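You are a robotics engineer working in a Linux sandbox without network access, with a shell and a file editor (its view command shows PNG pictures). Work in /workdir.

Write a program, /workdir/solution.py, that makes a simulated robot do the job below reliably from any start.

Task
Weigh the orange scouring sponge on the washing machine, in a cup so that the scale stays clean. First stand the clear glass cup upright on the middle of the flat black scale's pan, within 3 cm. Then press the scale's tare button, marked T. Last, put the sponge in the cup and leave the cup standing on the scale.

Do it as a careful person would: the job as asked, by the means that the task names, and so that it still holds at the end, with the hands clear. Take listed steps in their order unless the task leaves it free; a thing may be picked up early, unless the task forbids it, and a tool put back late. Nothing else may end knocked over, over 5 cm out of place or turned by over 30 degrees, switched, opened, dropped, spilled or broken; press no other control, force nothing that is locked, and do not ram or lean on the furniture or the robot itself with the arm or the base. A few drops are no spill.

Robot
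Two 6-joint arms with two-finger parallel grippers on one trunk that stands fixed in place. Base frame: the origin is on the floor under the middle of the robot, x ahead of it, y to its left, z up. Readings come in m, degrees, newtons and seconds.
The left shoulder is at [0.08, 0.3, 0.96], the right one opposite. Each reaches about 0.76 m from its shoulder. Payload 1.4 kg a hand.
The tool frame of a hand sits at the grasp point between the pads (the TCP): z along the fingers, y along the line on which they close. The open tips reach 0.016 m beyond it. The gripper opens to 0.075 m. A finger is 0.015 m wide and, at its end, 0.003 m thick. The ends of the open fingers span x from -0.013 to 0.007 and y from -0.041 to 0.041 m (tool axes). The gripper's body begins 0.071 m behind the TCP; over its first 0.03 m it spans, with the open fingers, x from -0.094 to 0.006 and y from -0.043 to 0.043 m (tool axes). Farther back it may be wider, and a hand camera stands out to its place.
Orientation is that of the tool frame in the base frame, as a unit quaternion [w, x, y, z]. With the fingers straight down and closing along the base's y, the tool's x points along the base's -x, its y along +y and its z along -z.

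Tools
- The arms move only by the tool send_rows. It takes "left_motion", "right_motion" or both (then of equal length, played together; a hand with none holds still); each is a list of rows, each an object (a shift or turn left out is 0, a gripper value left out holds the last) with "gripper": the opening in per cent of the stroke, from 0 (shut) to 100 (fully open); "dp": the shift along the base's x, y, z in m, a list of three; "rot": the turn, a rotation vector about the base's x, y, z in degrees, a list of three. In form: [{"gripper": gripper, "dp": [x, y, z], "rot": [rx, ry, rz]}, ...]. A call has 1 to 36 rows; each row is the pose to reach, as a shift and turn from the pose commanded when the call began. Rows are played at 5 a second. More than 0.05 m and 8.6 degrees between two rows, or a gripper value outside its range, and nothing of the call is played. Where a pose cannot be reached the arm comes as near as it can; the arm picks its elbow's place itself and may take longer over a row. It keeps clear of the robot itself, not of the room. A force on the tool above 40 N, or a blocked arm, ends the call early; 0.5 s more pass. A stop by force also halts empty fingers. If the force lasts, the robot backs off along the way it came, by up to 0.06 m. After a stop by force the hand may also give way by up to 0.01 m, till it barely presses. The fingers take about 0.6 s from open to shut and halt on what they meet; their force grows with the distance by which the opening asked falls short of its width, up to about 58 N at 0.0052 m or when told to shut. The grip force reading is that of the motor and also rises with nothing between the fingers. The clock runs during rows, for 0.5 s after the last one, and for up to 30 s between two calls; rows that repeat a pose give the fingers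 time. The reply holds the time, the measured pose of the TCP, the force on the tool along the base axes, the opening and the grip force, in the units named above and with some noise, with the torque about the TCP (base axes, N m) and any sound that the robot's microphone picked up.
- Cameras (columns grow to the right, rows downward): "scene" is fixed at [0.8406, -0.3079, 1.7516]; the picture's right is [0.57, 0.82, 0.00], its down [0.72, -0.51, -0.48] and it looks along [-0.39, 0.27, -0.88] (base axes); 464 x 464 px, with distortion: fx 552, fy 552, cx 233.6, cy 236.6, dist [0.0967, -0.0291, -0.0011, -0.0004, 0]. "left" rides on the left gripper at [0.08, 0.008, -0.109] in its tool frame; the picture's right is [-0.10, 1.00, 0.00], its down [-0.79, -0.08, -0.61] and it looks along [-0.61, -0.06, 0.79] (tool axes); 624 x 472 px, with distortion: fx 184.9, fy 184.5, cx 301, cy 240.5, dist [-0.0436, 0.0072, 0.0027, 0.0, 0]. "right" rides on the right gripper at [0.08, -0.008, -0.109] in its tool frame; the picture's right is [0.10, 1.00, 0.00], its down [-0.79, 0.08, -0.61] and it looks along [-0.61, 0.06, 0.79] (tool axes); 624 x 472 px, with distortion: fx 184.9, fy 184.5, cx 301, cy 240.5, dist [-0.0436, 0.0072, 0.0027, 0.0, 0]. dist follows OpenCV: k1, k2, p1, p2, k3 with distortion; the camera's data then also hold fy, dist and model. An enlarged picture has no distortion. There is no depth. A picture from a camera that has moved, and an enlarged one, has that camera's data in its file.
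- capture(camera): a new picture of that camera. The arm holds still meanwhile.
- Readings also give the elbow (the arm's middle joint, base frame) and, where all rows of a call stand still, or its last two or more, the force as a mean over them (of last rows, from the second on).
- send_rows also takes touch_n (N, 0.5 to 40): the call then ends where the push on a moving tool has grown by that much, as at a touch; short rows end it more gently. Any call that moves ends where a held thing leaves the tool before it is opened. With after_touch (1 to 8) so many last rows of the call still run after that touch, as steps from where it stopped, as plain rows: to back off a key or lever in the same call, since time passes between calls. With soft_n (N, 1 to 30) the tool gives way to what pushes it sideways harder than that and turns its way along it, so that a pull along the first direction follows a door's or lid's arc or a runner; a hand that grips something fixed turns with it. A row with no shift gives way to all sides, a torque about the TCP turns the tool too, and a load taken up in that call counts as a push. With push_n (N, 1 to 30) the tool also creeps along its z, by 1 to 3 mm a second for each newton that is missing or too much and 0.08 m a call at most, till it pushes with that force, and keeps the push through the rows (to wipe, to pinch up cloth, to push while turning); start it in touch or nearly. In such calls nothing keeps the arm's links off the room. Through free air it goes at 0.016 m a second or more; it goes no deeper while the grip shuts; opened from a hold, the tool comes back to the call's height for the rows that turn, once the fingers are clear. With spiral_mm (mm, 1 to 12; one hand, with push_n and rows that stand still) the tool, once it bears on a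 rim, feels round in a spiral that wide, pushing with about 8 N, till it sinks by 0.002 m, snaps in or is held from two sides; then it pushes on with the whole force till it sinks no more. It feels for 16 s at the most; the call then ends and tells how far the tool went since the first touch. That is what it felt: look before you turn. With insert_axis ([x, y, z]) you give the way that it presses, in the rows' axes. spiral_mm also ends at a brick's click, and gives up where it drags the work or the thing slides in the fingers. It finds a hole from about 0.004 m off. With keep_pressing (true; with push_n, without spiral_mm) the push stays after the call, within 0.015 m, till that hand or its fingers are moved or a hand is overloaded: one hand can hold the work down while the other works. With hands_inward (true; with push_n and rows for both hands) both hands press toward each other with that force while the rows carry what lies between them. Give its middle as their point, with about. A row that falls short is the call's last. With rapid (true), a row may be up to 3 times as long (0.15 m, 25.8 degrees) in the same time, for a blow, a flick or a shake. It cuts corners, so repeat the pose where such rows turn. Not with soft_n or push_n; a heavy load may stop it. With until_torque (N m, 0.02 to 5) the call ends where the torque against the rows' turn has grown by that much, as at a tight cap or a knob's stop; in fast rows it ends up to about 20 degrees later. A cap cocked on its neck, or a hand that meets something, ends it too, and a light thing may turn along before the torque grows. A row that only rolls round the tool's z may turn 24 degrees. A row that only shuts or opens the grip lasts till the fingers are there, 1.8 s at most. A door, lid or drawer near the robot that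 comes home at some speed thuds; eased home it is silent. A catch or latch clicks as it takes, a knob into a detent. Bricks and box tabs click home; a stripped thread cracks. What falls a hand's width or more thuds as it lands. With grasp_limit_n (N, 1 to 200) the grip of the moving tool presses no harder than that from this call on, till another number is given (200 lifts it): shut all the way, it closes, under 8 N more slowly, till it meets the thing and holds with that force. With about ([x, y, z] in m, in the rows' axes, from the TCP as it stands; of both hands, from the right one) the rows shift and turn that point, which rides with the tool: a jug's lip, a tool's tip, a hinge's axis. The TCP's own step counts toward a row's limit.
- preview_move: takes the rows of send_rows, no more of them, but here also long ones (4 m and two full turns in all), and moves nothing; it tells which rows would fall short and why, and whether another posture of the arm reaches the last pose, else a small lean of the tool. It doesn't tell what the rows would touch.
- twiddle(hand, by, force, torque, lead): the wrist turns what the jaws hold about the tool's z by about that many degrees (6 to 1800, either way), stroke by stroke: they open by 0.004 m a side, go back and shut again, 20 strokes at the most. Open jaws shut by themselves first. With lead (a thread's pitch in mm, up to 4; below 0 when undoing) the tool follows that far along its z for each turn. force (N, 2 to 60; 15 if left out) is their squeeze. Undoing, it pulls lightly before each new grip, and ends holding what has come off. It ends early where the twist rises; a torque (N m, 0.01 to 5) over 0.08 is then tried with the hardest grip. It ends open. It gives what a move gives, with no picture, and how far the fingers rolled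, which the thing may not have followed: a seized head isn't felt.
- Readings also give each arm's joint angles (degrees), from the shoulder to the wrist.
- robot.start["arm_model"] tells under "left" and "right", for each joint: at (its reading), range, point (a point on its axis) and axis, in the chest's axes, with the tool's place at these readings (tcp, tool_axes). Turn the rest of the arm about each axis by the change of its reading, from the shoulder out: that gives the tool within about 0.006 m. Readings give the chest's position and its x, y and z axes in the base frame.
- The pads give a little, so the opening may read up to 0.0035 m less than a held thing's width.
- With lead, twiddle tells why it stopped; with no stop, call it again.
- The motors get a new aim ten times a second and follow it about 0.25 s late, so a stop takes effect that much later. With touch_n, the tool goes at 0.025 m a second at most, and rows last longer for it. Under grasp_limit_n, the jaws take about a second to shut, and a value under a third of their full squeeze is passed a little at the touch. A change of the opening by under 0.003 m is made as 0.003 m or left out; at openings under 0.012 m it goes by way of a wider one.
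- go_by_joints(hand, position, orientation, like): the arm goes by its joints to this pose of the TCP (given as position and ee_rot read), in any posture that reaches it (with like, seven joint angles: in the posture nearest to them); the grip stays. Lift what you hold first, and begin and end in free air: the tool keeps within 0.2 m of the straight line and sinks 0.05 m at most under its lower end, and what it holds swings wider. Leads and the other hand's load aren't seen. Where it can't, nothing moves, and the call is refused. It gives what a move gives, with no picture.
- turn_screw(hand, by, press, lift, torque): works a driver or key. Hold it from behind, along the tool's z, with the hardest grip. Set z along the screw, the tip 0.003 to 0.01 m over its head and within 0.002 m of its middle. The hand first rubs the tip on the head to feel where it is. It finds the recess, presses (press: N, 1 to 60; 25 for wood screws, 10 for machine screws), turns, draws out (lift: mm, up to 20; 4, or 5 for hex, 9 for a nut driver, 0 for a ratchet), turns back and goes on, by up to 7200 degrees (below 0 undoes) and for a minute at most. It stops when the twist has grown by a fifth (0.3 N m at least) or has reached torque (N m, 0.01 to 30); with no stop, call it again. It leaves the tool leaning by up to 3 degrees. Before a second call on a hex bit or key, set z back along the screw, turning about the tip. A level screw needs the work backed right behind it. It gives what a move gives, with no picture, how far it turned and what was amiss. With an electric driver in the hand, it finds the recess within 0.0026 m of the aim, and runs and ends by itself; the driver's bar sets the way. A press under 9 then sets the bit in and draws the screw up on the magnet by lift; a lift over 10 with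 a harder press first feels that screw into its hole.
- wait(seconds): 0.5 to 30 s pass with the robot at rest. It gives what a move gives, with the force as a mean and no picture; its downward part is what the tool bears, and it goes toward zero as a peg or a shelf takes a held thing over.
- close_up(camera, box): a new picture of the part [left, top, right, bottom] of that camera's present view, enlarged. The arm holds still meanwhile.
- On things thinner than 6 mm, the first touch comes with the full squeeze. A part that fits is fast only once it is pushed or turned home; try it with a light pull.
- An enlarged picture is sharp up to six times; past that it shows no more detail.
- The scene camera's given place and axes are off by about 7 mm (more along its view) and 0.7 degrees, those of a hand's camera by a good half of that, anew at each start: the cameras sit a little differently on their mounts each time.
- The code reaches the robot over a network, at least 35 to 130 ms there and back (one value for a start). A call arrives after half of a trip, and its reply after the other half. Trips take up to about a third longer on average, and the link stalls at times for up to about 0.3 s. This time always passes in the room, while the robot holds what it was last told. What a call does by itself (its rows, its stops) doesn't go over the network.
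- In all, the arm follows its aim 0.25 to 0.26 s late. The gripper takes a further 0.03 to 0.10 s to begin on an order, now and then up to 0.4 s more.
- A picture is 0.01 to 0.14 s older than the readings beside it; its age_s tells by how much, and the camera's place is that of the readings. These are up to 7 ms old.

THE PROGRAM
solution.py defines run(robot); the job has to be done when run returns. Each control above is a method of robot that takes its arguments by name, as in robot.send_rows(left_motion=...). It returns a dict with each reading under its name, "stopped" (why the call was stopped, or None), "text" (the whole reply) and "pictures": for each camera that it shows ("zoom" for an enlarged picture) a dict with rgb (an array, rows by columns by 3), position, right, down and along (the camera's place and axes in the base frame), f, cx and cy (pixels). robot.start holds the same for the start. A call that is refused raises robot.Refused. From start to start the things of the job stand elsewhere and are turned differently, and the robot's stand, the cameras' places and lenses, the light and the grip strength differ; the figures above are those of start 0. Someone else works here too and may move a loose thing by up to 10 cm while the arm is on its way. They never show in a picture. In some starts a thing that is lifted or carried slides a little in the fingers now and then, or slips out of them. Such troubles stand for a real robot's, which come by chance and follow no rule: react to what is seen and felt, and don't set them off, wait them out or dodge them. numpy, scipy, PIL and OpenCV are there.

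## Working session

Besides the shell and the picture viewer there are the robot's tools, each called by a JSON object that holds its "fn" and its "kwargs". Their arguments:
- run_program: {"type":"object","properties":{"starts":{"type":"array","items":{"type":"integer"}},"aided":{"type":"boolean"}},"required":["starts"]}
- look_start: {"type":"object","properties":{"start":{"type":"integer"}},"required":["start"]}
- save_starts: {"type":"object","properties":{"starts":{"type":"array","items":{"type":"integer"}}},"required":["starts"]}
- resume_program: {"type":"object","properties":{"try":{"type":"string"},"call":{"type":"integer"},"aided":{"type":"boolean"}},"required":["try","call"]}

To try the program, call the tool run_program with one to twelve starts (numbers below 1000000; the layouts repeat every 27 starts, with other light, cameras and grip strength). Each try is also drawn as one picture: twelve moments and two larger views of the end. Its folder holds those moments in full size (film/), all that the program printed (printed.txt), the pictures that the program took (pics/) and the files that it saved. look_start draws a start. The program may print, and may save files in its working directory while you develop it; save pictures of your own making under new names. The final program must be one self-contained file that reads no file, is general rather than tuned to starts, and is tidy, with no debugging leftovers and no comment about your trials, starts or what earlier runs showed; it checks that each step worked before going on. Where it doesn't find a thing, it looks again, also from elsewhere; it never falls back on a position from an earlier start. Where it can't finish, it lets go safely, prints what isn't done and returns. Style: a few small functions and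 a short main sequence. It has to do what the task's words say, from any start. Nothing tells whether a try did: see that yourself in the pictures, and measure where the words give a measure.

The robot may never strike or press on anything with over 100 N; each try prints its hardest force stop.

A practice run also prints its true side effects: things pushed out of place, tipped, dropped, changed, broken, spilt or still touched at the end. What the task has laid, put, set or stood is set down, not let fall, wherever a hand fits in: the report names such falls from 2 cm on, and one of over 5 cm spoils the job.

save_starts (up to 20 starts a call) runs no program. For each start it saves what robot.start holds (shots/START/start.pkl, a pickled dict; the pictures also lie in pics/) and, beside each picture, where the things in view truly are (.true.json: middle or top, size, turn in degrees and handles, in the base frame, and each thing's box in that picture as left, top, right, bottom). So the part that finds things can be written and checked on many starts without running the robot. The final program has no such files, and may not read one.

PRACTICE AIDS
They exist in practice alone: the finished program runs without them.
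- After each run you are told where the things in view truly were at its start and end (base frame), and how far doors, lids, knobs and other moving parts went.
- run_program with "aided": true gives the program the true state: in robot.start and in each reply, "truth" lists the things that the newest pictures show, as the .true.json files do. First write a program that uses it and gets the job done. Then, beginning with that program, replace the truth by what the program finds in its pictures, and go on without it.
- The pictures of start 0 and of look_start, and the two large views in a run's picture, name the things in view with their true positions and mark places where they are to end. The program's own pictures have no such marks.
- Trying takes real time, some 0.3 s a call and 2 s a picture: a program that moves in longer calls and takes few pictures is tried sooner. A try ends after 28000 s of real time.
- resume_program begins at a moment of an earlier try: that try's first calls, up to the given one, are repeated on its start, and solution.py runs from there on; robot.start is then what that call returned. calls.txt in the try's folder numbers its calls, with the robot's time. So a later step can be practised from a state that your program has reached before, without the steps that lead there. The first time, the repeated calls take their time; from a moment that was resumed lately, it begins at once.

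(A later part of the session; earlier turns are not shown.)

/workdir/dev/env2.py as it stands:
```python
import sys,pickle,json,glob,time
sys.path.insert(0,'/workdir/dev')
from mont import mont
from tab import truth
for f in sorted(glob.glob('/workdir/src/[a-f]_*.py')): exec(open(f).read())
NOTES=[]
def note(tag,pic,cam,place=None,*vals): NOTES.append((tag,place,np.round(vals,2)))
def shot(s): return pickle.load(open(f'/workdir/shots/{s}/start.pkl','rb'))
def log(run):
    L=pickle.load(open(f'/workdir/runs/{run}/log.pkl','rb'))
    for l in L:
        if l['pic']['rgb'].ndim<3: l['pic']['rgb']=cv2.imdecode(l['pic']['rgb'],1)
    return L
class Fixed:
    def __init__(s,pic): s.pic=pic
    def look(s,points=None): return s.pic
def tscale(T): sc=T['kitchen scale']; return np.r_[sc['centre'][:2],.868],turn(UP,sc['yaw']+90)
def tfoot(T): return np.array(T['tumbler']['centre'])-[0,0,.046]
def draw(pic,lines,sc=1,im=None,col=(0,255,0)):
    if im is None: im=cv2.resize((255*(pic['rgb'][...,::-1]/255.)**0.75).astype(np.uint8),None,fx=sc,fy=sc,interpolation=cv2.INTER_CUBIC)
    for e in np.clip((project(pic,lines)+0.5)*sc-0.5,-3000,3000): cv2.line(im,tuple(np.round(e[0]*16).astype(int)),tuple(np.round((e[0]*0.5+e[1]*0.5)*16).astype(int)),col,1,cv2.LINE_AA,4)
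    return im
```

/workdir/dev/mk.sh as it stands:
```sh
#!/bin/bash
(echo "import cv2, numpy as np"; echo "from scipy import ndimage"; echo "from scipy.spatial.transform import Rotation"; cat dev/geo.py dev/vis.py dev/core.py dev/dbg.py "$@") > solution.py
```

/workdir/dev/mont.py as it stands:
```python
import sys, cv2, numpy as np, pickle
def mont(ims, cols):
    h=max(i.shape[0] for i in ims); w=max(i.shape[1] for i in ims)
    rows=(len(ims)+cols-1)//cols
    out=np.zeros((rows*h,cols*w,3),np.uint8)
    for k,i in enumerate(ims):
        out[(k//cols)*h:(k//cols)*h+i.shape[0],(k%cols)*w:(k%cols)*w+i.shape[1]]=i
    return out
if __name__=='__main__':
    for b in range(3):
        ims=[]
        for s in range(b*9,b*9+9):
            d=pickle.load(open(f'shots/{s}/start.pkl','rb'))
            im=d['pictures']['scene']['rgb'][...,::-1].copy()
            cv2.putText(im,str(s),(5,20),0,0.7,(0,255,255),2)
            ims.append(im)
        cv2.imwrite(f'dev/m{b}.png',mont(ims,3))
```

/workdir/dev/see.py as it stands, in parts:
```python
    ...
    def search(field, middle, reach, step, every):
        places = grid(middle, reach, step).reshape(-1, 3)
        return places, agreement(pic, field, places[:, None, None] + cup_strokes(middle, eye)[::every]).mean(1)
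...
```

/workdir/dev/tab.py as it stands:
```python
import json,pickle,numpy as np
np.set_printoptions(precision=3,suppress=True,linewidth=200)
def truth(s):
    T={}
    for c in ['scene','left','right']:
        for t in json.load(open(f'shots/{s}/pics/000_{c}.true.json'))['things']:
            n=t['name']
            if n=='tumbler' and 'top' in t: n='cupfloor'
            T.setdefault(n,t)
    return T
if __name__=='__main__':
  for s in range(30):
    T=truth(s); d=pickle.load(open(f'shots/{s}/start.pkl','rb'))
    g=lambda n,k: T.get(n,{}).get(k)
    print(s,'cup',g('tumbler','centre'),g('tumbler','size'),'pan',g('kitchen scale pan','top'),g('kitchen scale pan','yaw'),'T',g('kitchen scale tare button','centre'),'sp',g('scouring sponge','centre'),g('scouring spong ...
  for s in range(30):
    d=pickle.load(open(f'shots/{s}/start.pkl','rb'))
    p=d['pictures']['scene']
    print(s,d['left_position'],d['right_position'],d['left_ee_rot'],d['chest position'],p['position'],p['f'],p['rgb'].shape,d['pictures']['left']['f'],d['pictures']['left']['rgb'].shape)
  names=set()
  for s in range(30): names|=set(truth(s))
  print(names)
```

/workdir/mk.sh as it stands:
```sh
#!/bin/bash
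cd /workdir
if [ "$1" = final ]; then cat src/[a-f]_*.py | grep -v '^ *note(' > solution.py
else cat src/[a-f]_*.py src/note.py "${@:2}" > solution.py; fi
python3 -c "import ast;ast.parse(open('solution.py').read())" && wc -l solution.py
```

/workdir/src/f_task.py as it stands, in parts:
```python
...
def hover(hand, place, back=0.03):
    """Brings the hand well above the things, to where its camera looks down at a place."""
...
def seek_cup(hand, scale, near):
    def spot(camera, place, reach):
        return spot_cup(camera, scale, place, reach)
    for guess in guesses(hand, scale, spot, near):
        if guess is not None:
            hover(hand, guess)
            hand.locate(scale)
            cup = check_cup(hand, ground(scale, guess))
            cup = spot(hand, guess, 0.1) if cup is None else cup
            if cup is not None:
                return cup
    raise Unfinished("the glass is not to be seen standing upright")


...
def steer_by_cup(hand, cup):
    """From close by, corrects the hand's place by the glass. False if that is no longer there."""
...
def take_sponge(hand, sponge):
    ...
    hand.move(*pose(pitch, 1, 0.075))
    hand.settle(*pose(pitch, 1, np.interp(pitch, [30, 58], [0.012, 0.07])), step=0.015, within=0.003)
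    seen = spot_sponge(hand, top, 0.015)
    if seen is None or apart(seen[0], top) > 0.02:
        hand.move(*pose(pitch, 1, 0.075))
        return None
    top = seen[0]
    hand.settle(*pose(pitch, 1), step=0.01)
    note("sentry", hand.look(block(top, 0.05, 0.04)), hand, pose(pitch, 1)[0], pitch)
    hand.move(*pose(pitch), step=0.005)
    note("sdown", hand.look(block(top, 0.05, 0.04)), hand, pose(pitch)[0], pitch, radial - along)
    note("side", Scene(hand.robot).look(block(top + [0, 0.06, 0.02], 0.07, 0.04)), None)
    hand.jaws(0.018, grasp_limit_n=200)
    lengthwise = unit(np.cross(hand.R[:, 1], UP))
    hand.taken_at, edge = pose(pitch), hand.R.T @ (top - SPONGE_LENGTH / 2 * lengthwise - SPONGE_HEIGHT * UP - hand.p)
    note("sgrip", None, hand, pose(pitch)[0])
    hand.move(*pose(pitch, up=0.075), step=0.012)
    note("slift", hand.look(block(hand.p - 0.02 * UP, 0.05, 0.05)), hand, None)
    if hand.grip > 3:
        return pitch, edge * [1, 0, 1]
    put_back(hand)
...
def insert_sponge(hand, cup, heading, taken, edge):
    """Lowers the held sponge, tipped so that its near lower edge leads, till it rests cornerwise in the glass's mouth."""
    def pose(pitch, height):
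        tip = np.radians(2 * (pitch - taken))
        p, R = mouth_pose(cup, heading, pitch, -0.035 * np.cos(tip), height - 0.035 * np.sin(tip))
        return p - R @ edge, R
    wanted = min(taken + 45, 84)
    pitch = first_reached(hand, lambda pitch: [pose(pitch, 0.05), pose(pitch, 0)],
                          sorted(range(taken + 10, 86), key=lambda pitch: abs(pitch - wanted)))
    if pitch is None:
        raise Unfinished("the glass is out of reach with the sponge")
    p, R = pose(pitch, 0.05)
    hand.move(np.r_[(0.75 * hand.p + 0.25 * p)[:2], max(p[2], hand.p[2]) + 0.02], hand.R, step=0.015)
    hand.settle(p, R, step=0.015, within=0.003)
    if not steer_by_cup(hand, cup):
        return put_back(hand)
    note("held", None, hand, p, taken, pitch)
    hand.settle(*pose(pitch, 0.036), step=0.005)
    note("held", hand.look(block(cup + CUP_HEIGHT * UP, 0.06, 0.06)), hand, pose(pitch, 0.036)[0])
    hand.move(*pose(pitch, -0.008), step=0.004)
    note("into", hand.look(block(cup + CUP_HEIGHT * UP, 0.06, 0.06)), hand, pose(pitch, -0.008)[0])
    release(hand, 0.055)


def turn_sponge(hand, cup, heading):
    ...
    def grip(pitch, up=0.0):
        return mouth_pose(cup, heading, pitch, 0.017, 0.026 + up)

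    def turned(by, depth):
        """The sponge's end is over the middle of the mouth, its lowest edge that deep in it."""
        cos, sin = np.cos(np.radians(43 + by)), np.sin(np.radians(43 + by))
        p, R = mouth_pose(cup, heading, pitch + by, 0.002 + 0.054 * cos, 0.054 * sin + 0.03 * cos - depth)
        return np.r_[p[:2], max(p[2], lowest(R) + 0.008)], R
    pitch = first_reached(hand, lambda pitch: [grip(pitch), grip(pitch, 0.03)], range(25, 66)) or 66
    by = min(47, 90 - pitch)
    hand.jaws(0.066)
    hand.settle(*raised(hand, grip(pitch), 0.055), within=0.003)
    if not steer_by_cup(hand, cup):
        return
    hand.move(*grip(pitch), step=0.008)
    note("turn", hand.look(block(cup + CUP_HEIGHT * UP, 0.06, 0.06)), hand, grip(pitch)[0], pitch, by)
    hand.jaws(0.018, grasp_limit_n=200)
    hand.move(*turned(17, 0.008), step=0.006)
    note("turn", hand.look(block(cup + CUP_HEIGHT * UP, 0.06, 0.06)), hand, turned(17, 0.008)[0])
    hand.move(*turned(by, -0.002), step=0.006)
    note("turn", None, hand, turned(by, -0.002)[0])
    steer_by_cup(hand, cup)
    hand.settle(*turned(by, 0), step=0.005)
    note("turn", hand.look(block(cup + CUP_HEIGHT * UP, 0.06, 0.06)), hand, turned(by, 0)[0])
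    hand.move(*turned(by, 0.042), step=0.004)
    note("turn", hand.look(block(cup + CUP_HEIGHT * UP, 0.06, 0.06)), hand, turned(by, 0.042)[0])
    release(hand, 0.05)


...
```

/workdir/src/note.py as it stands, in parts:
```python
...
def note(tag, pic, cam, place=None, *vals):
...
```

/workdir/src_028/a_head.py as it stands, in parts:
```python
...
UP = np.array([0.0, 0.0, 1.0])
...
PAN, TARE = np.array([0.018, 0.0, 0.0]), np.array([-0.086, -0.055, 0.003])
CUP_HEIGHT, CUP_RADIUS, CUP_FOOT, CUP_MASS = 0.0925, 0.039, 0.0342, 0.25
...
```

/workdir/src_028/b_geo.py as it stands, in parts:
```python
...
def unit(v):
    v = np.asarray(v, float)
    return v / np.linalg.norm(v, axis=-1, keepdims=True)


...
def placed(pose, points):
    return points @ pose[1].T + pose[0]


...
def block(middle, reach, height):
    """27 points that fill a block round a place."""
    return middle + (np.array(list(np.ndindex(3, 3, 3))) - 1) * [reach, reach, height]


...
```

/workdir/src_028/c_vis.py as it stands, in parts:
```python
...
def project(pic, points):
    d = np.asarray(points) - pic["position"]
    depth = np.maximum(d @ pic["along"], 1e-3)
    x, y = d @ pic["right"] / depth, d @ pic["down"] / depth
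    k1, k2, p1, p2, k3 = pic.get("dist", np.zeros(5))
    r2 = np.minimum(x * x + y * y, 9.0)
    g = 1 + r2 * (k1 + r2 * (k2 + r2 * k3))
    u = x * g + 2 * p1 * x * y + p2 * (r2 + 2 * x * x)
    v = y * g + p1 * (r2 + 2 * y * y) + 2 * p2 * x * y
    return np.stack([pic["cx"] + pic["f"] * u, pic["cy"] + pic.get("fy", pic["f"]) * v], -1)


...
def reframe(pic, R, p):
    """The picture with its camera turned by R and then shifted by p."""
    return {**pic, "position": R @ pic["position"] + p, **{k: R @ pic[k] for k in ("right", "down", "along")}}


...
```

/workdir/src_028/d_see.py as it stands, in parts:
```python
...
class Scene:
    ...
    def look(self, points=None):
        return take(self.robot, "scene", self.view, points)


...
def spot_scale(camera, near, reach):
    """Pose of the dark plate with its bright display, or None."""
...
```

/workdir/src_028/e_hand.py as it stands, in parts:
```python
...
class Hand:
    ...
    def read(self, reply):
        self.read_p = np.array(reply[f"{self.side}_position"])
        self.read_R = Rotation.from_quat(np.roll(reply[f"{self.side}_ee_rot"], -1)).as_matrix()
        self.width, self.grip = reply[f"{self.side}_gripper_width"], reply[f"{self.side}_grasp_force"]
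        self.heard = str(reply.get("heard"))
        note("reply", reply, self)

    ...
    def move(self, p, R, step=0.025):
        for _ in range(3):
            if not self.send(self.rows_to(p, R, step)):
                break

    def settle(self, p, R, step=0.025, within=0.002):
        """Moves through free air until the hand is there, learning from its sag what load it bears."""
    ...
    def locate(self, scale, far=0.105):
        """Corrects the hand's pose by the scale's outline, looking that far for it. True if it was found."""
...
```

View /workdir/dev/m.png

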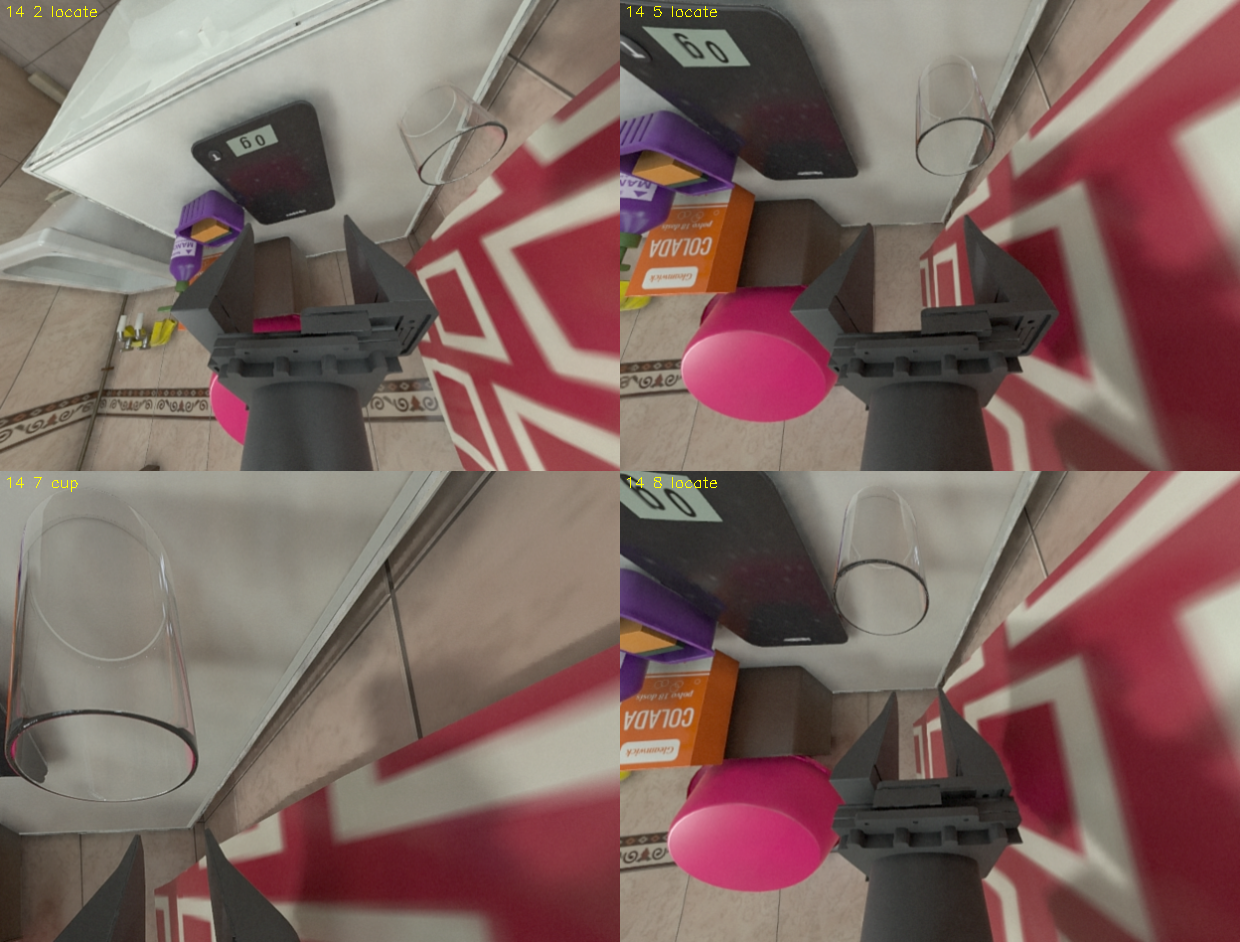

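View /workdir/runs/028_start14/film.png

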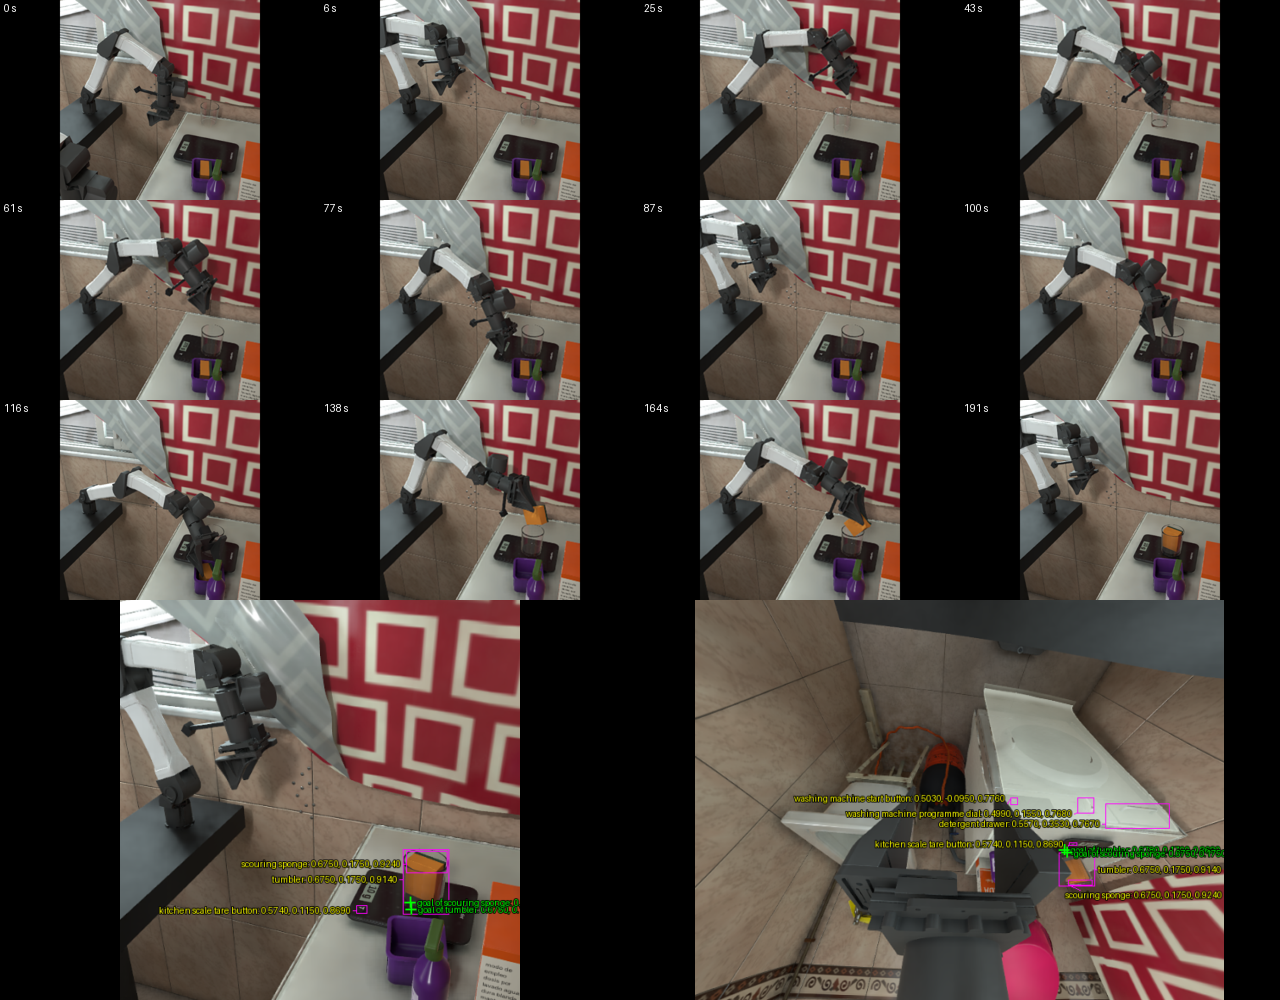

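```bash
cd /workdir && python3 - <<'E'
import glob,re,numpy as np
for f in sorted(glob.glob('runs/*/trace.txt')):
    for l in open(f):
        m=re.search(r'dq \[(.*?)\]',l)
        dq=np.array(m.group(1).split(),float)
        if abs(dq[0])>0.8: print(f[5:-10],l[:120].strip())
E
python3 - <<'E'
exec(open('/workdir/dev/env2.py').read())
for s in range(40):
    T=truth(s); scale=tscale(T); pan=placed(scale,PAN)
    c=(tfoot(T)-pan)@scale[1]; base=np.array([.06,.3,0]) if T['kitchen scale']['yaw']>-100 else np.array([.06,-.3,0])
    print(s,np.round(c[:2]*1000),np.round(((base-pan)@scale[1])[:2]*1000),end=' | ' if s%3<2 else '\n')
E
```

```text
027_start14 5 t16.8 p 619,381,1041 p-aim 3,-31,11 load 0 dq [-3.2 -1.2  0.  -0.2 -0.2  0. ] q [ 7. 42. 24. 74. -2. -4.] J [-6.8, 41.
027_start14 7 t18.9 p 620,377,1035 p-aim 1,-30,6 load 0 dq [-3.1 -1.4  1.3 -0.6 -0.1  0.1] q [ 7. 41. 26. 73. -2. -4.] J [-6.8, 41.4
028_start14 5 t16.8 p 618,382,1039 p-aim 3,-33,9 load 0 dq [-3.5 -1.8  1.6 -1.1 -0.1 -0.1] q [ 7. 41. 27. 73. -2. -4.] J [-6.9, 40.9
028_start14 7 t18.7 p 621,378,1037 p-aim 3,-33,9 load 0 dq [-3.5 -1.6  1.2 -0.9  0.  -0.1] q [ 7. 41. 26. 73. -2. -4.] J [-6.9, 41.0
028_start14 8 t24.8 p 625,380,1034 p-aim 11,-37,3 load 20 dq [ -4.1  -7.8  15.5 -13.    0.9  -1.1] q [ 7. 38. 34. 66. -0. -5.] J [-6
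028_start14 54 t189.7 p 256,305,1009 p-aim -4,5,-1 load 0 dq [ 1.4 -0.3  0.2  0.9 -0.3  1.4] q [ -4. -25. 102.  86.  -1.  -7.] J [4.
0 [ 50. 188.] [-273. -490.] | 1 [ 44. 181.] [-618.  130.] | 2 [  5. 194.] [-468.  -20.]
3 [ 62. 187.] [-468.  -20.] | 4 [-68. 232.] [-468.  -20.] | 5 [-71. 193.] [-273. -490.]
6 [-86. 222.] [-468.   30.] | 7 [ -6. 189.] [-468.  -20.] | 8 [  4. 161.] [-468.  -20.]
9 [-36. 180.] [-273. -490.] | 10 [ 56. 153.] [-468.  180.] | 11 [-15. 216.] [-468.  -20.]
12 [ 72. 149.] [-468.  -20.] | 13 [-29. 180.] [-468.   30.] | 14 [-55. 221.] [-618.  130.]
15 [-63. 224.] [-518.  -20.] | 16 [ 63. 156.] [-468.  -20.] | 17 [ -5. 231.] [-273. -490.]
18 [ 66. 207.] [-273. -490.] | 19 [ 56. 184.] [-568.   80.] | 20 [-55. 178.] [-273. -490.]
21 [-77. 205.] [-273. -540.] | 22 [-52. 182.] [-273. -490.] | 23 [-23. 211.] [-468.   30.]
24 [-27. 153.] [-273. -490.] | 25 [-42. 195.] [-273. -490.] | 26 [ 52. 203.] [-273. -490.]
27 [ 50. 188.] [-273. -490.] | 28 [ 44. 181.] [-618.  130.] | 29 [  5. 194.] [-468.  -20.]
30 [ 62. 187.] [-468.  -20.] | 31 [-68. 232.] [-468.  -20.] | 32 [-71. 193.] [-273. -490.]
33 [-86. 222.] [-468.   30.] | 34 [ -6. 189.] [-468.  -20.] | 35 [  4. 161.] [-468.  -20.]
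36 [-36. 180.] [-273. -490.] | 37 [ 56. 153.] [-468.  180.] | 38 [-15. 216.] [-468.  -20.]
39 [ 72. 149.] [-468.  -20.] | 
```

```bash
cd /workdir && cat > dev/t24.py <<'E'
exec(open('/workdir/dev/env2.py').read())
sift=cv2.SIFT_create(contrastThreshold=0.01)
def rays(pic,uv):
    K=np.array([[pic['f'],0,pic['cx']],[0,pic.get('fy',pic['f']),pic['cy']],[0,0,1]])
    xy=cv2.undistortPoints(np.float32(uv)[:,None],K,np.array(pic.get('dist',np.zeros(5)),float))[:,0]
    return unit(xy[:,:1]*pic['right']+xy[:,1:]*pic['down']+pic['along'])
P=[]
for s in range(40):
    T=truth(s); sc=tscale(T); pan=placed(sc,PAN)*[1,1,0]; pic=shot(s)['pictures']['scene']
    pic=reframe(pic,sc[1].T,-sc[1].T@pan); k,d=sift.detectAndCompute(cv2.resize(cv2.cvtColor(pic['rgb'],cv2.COLOR_RGB2GRAY),None,fx=2,fy=2),None)
    P.append((pic,np.array([x.pt for x in k])/2-.25,d))
print(np.round([p[0]['position'] for p in P[:27]],2).tolist())
out=[]
for i in range(27):
  for j in range(i):
    a,b=P[i],P[j]
    if not 0.15<np.linalg.norm(a[0]['position']-b[0]['position']): continue
    m=[x for x,y in cv2.BFMatcher().knnMatch(a[2],b[2],k=2) if x.distance<.6*y.distance]
    if not m: continue
    ra=rays(a[0],a[1][[x.queryIdx for x in m]]); rb=rays(b[0],b[1][[x.trainIdx for x in m]])
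    for u,v,x in zip(ra,rb,m):
        t=np.linalg.lstsq(np.c_[u,-v],b[0]['position']-a[0]['position'],rcond=None)[0]
        pa,pb=a[0]['position']+t[0]*u,b[0]['position']+t[1]*v
        if t.min()>.3 and np.linalg.norm(pa-pb)<.012: out.append(np.r_[(pa+pb)/2,a[0]['rgb'][int(a[1][x.queryIdx][1]),int(a[1][x.queryIdx][0])]])
out=np.array(out); print(len(out))
im=np.zeros((700,1300,3),np.uint8)
for p in out:
    if p[2]>.9:
        c=tuple(int(min(255,60+v)) for v in p[3:][::-1]); cv2.circle(im,(int(300-p[1]*600+100),int(300-p[0]*600)),1,c,-1)
    if p[1]>.15: cv2.circle(im,(int(1100-p[1]*600),int(700-(p[2]-.6)*700)),1,tuple(int(min(255,60+v)) for v in p[3:][::-1]),-1)
for v in np.arange(-.6,.61,.1):
    cv2.putText(im,f"{v:.1f}",(int(400-v*600)-10,690),0,.4,(0,255,255)); cv2.putText(im,f"{v:.1f}",(0,int(300-v*600)),0,.4,(0,255,255))
    if v>.1: cv2.putText(im,f"{v:.1f}",(int(1100-v*600)-10,670),0,.4,(0,255,0))
for z in np.arange(.7,1.6,.1): cv2.putText(im,f"{z:.1f}",(1200,int(700-(z-.6)*700)),0,.4,(0,255,0))
cv2.imwrite('dev/m.png',im)
E
python3 dev/t24.py
```

```text
[[0.28, 0.06, 1.75], [-0.28, -0.78, 1.61], [-0.15, -0.89, 1.65], [-0.17, -0.94, 1.6], [-0.04, -0.79, 1.75], [-0.81, 0.1, 1.63], [0.04, -0.79, 1.68], [-0.24, -0.85, 1.68], [-0.07, -0.72, 1.8], [0.25, -0.19, 1.72], [-0.22, -0.6, 1.73], [-0.12, -0.76, 1.78], [-0.08, -0.95, 1.59], [-0.03, -0.91, 2.05], [0.12, -0.83, 1.49], [-0.09, -0.72, 1.82], [-0.01, -0.85, 1.7], [0.18, -0.5, 1.62], [0.18, -0.42, 1.73], [0.03, -0.69, 1.74], [0.18, -0.48, 1.63], [-0.16, -0.6, 1.67], [0.19, -0.28, 1.74], [-0.09, -0.88, 1.59], [0.22, -0.24, 1.75], [0.28, -0.01, 1.71], [0.29, 0.18, 1.72]]
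2811
```

View /workdir/dev/m.png

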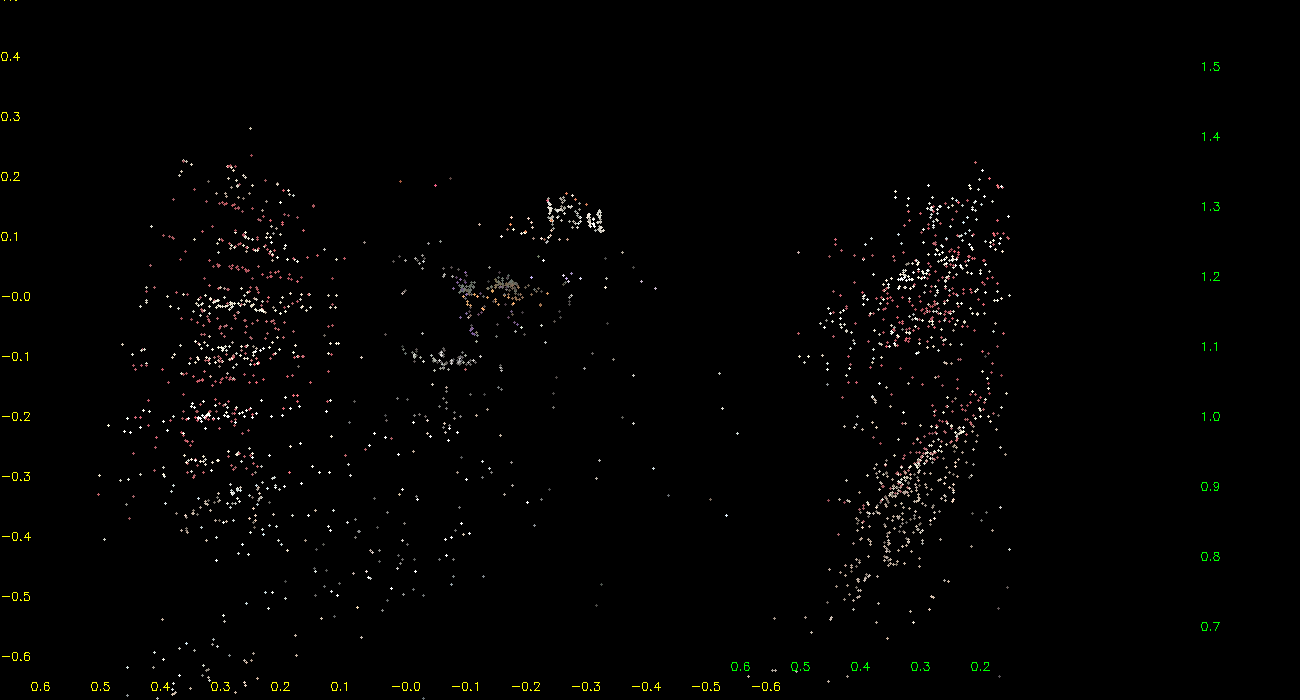

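```bash
cd /workdir && cat > dev/t25.py <<'E'
exec(open('/workdir/dev/env2.py').read())
sift=cv2.SIFT_create(contrastThreshold=0.01)
def rays(pic,uv):
    K=np.array([[pic['f'],0,pic['cx']],[0,pic.get('fy',pic['f']),pic['cy']],[0,0,1]])
    xy=cv2.undistortPoints(np.float32(uv)[:,None],K,np.array(pic.get('dist',np.zeros(5)),float))[:,0]
    return unit(xy[:,:1]*pic['right']+xy[:,1:]*pic['down']+pic['along'])
P=[]
for run in ('028_start14','028_start3','027_start1','027_start14','028_start20','027_start18'):
    L=log(run); sc=(L[0]['place'],None)
    pose=spot_scale(Fixed(L[0]['pic']),L[0]['place'],.05); pan=placed(pose,PAN)*[1,1,0]
    for l in L:
        if l['tag']!='locate' or l['vals'][0]<.78 or l['vals'][1]<110: continue
        x=np.array(l['vals'][2:]); back=Rotation.from_rotvec(-x[3:],True).as_matrix(); p2=l['p']-back@x[:3]/1000
        pic=reframe(l['pic'],back,p2-back@l['p']); pic=reframe(pic,pose[1].T,-pose[1].T@pan)
        k,d=sift.detectAndCompute(cv2.resize(cv2.cvtColor(pic['rgb'],cv2.COLOR_RGB2GRAY),None,fx=2,fy=2),None)
        P.append((pic,np.array([x.pt for x in k])/2-.25,d))
out=[]; print(len(P))
for i in range(len(P)):
  for j in range(i):
    a,b=P[i],P[j]
    if not 0.06<np.linalg.norm(a[0]['position']-b[0]['position']): continue
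    m=[x for x,y in cv2.BFMatcher().knnMatch(a[2],b[2],k=2) if x.distance<.6*y.distance]
    if not m: continue
    ra=rays(a[0],a[1][[x.queryIdx for x in m]]); rb=rays(b[0],b[1][[x.trainIdx for x in m]])
    for u,v,x in zip(ra,rb,m):
        t=np.linalg.lstsq(np.c_[u,-v],b[0]['position']-a[0]['position'],rcond=None)[0]
        pa,pb=a[0]['position']+t[0]*u,b[0]['position']+t[1]*v
        if t.min()>.1 and np.linalg.norm(pa-pb)<.003 and u@v<.98: out.append(np.r_[(pa+pb)/2,a[0]['rgb'][int(a[1][x.queryIdx][1]),int(a[1][x.queryIdx][0])]])
out=np.array(out); print(len(out))
c=out[(out[:,1]>.18)&(out[:,2]>.9)]
for x0 in np.arange(-.3,.4,.1):
    print(round(x0,1),[ (round(z0,2),len(q),np.round(np.percentile(q[:,1],[20,50]),3).tolist()) for z0 in (.9,1,1.1,1.2) for q in [c[(abs(c[:,0]-x0)<.05)&(abs(c[:,2]-z0-.05)<.05)]] if len(q)>2])
e=out[(abs(out[:,2]-.85)<.01)]; print(np.percentile(e[:,1],[90,99]))
E
python3 dev/t25.py
```

```text
19
686
-0.3 []
-0.2 []
-0.1 []
0.0 []
0.1 [(1, 19, [0.24, 0.242]), (1.1, 12, [0.237, 0.239])]
0.2 [(0.9, 4, [0.23, 0.23]), (1, 10, [0.232, 0.237]), (1.1, 12, [0.224, 0.232]), (1.2, 4, [0.222, 0.225])]
0.3 [(1.1, 4, [0.205, 0.211]), (1.2, 4, [0.213, 0.214])]
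[0.206 0.32 ]
```

```bash
cd /workdir && python3 - <<'E'
s=open('src/f_task.py').read()
s=s.replace('''    hand.move(*turned(by, -0.002), step=0.006)
    note("turn", None, hand, turned(by, -0.002)[0])
    steer_by_cup(hand, cup)
    hand.settle(*turned(by, 0), step=0.005)
    note("turn", hand.look(block(cup + CUP_HEIGHT * UP, 0.06, 0.06)), hand, turned(by, 0)[0])
    hand.move(*turned(by, 0.042), step=0.004)
    note("turn", hand.look(block(cup + CUP_HEIGHT * UP, 0.06, 0.06)), hand, turned(by, 0.042)[0])
''','''    hand.move(*turned(by, 0.006), step=0.006)
    note("turn", None, hand, turned(by, 0.006)[0])
    hand.move(*turned(by, 0.044), step=0.004)
    note("turn", hand.look(block(cup + CUP_HEIGHT * UP, 0.06, 0.06)), hand, turned(by, 0.044)[0])
''')
s=s.replace('''    note("turn", hand.look(block(cup + CUP_HEIGHT * UP, 0.06, 0.06)), hand, turned(17, 0.008)[0])''','''    note("turn", None, hand, turned(17, 0.008)[0])''')
s=s.replace('''    note("turn", hand.look(block(cup + CUP_HEIGHT * UP, 0.06, 0.06)), hand, grip(pitch)[0], pitch, by)''','''    note("turn", None, hand, grip(pitch)[0], pitch, by)''')
s=s.replace('''            hover(hand, guess)
            hand.locate(scale)
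            cup = check_cup''','''            hover(hand, guess + 0.25 * (scale[0] - guess))
            hand.locate(scale)
            cup = check_cup''')
s=s.replace('''    note("sentry", hand.look(block(top, 0.05, 0.04)), hand, pose(pitch, 1)[0], pitch)''','''    note("sentry", None, hand, pose(pitch, 1)[0], pitch)''')
s=s.replace('''    note("side", Scene(hand.robot).look(block(top + [0, 0.06, 0.02], 0.07, 0.04)), None)\n''','')
s=s.replace('''    note("held", hand.look(block(cup + CUP_HEIGHT * UP, 0.06, 0.06)), hand, pose(pitch, 0.036)[0])''','''    note("held", None, hand, pose(pitch, 0.036)[0])''')
open('src/f_task.py','w').write(s)
E
cat > dev/sum.py <<'E'
import sys,glob,re,numpy as np
# compact view of runs: tag sequence, stops, side contact
for d in sorted(glob.glob(f'/workdir/runs/{sys.argv[1]}_start*'),key=lambda d:int(d.split('start')[-1])):
    try: L=open(d+'/notes.txt').read().splitlines()
    except Exception: print(d,'no notes'); continue
    out=[]
    for l in L:
        w=l.split()
        if w[0]=='!': out.append('['+('click' if 'click' in l else 'thud' if 'thud' in l else ('left%s'%w[-1]) if 'left the' in l else 'BLOCK' if 'blocked' in l else l[4:60])+']')
        elif w[0]=='cup' and float(w[2])<.48: out.append('c'+w[2][1:])
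        elif w[0]=='locate' and float(w[2])<.62: out.append('L'+w[2][1:])
        elif w[0]=='mount' and float(w[2])<.75: out.append('M'+w[2][1:])
        elif w[0]=='sponge' and (float(w[2])<.8 or float(w[3])<.7): out.append(f's{w[1]}{w[2]}/{w[3]}')
        elif w[0]=='rim': out.append(f'rim{w[2][:-2]}w{w[6]}')
        elif w[0] in('drag','drag2','carry','press','sgrip','poke','cups'): out.append(w[0])
        elif w[0] in('into','turn') and '|' in l: out.append(w[0][0]+'('+l.split('| sp ')[1].split()[0]+')'+('' if w[-1]=='0' else 'T'+w[-1]))
        elif w[0] in('into','turn'): out.append(w[0][0])
        elif w[0]=='fill': out.append(f'fill{w[2]}/{w[3]}')
    side=[l.split()[1] for l in open(d+'/trace.txt') if abs(float(re.search(r'dq \[(.*?)\]',l).group(1).split()[0]))>1.5]
    print(d.split('_')[-1],' '.join(out),'SIDE '+','.join(side) if side else '')
E
bash mk.sh dbg; python3 dev/sum.py 028
```

```text
950 solution.py
start3 cups c.16 c.11 cups rim48w6 carry c.41 [click] press fill0.0/0.0 sgrip i(-1,2,14) fill0.28/0.13 t(3,1,13) t(17,-3,37) t(-1,2,40) c.47 t(14,-2,32)T1 t(0,-2,-15) fill0.34/0.0 
start14 cups c.16 [BLOCK] c.19 cups rim45w6 carry [click] press fill0.0/0.0 sgrip i(1,0,17) fill0.23/0.17 t(-2,-1,13) t(15,-2,34) t(6,1,38) c.3 t(7,2,36) t(6,1,5) fill0.36/0.0 SIDE t16.8,t18.7,t24.8
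start20 cups rim64w10 carry c.35 [click] press fill0.0/0.0 sgrip i(4,-2,10) fill0.2/0.13 t(4,-1,12) [left19] t(19,-4,31) t(5,-1,33) t(5,-1,29) t(3,1,-6) fill0.34/0.0 
```

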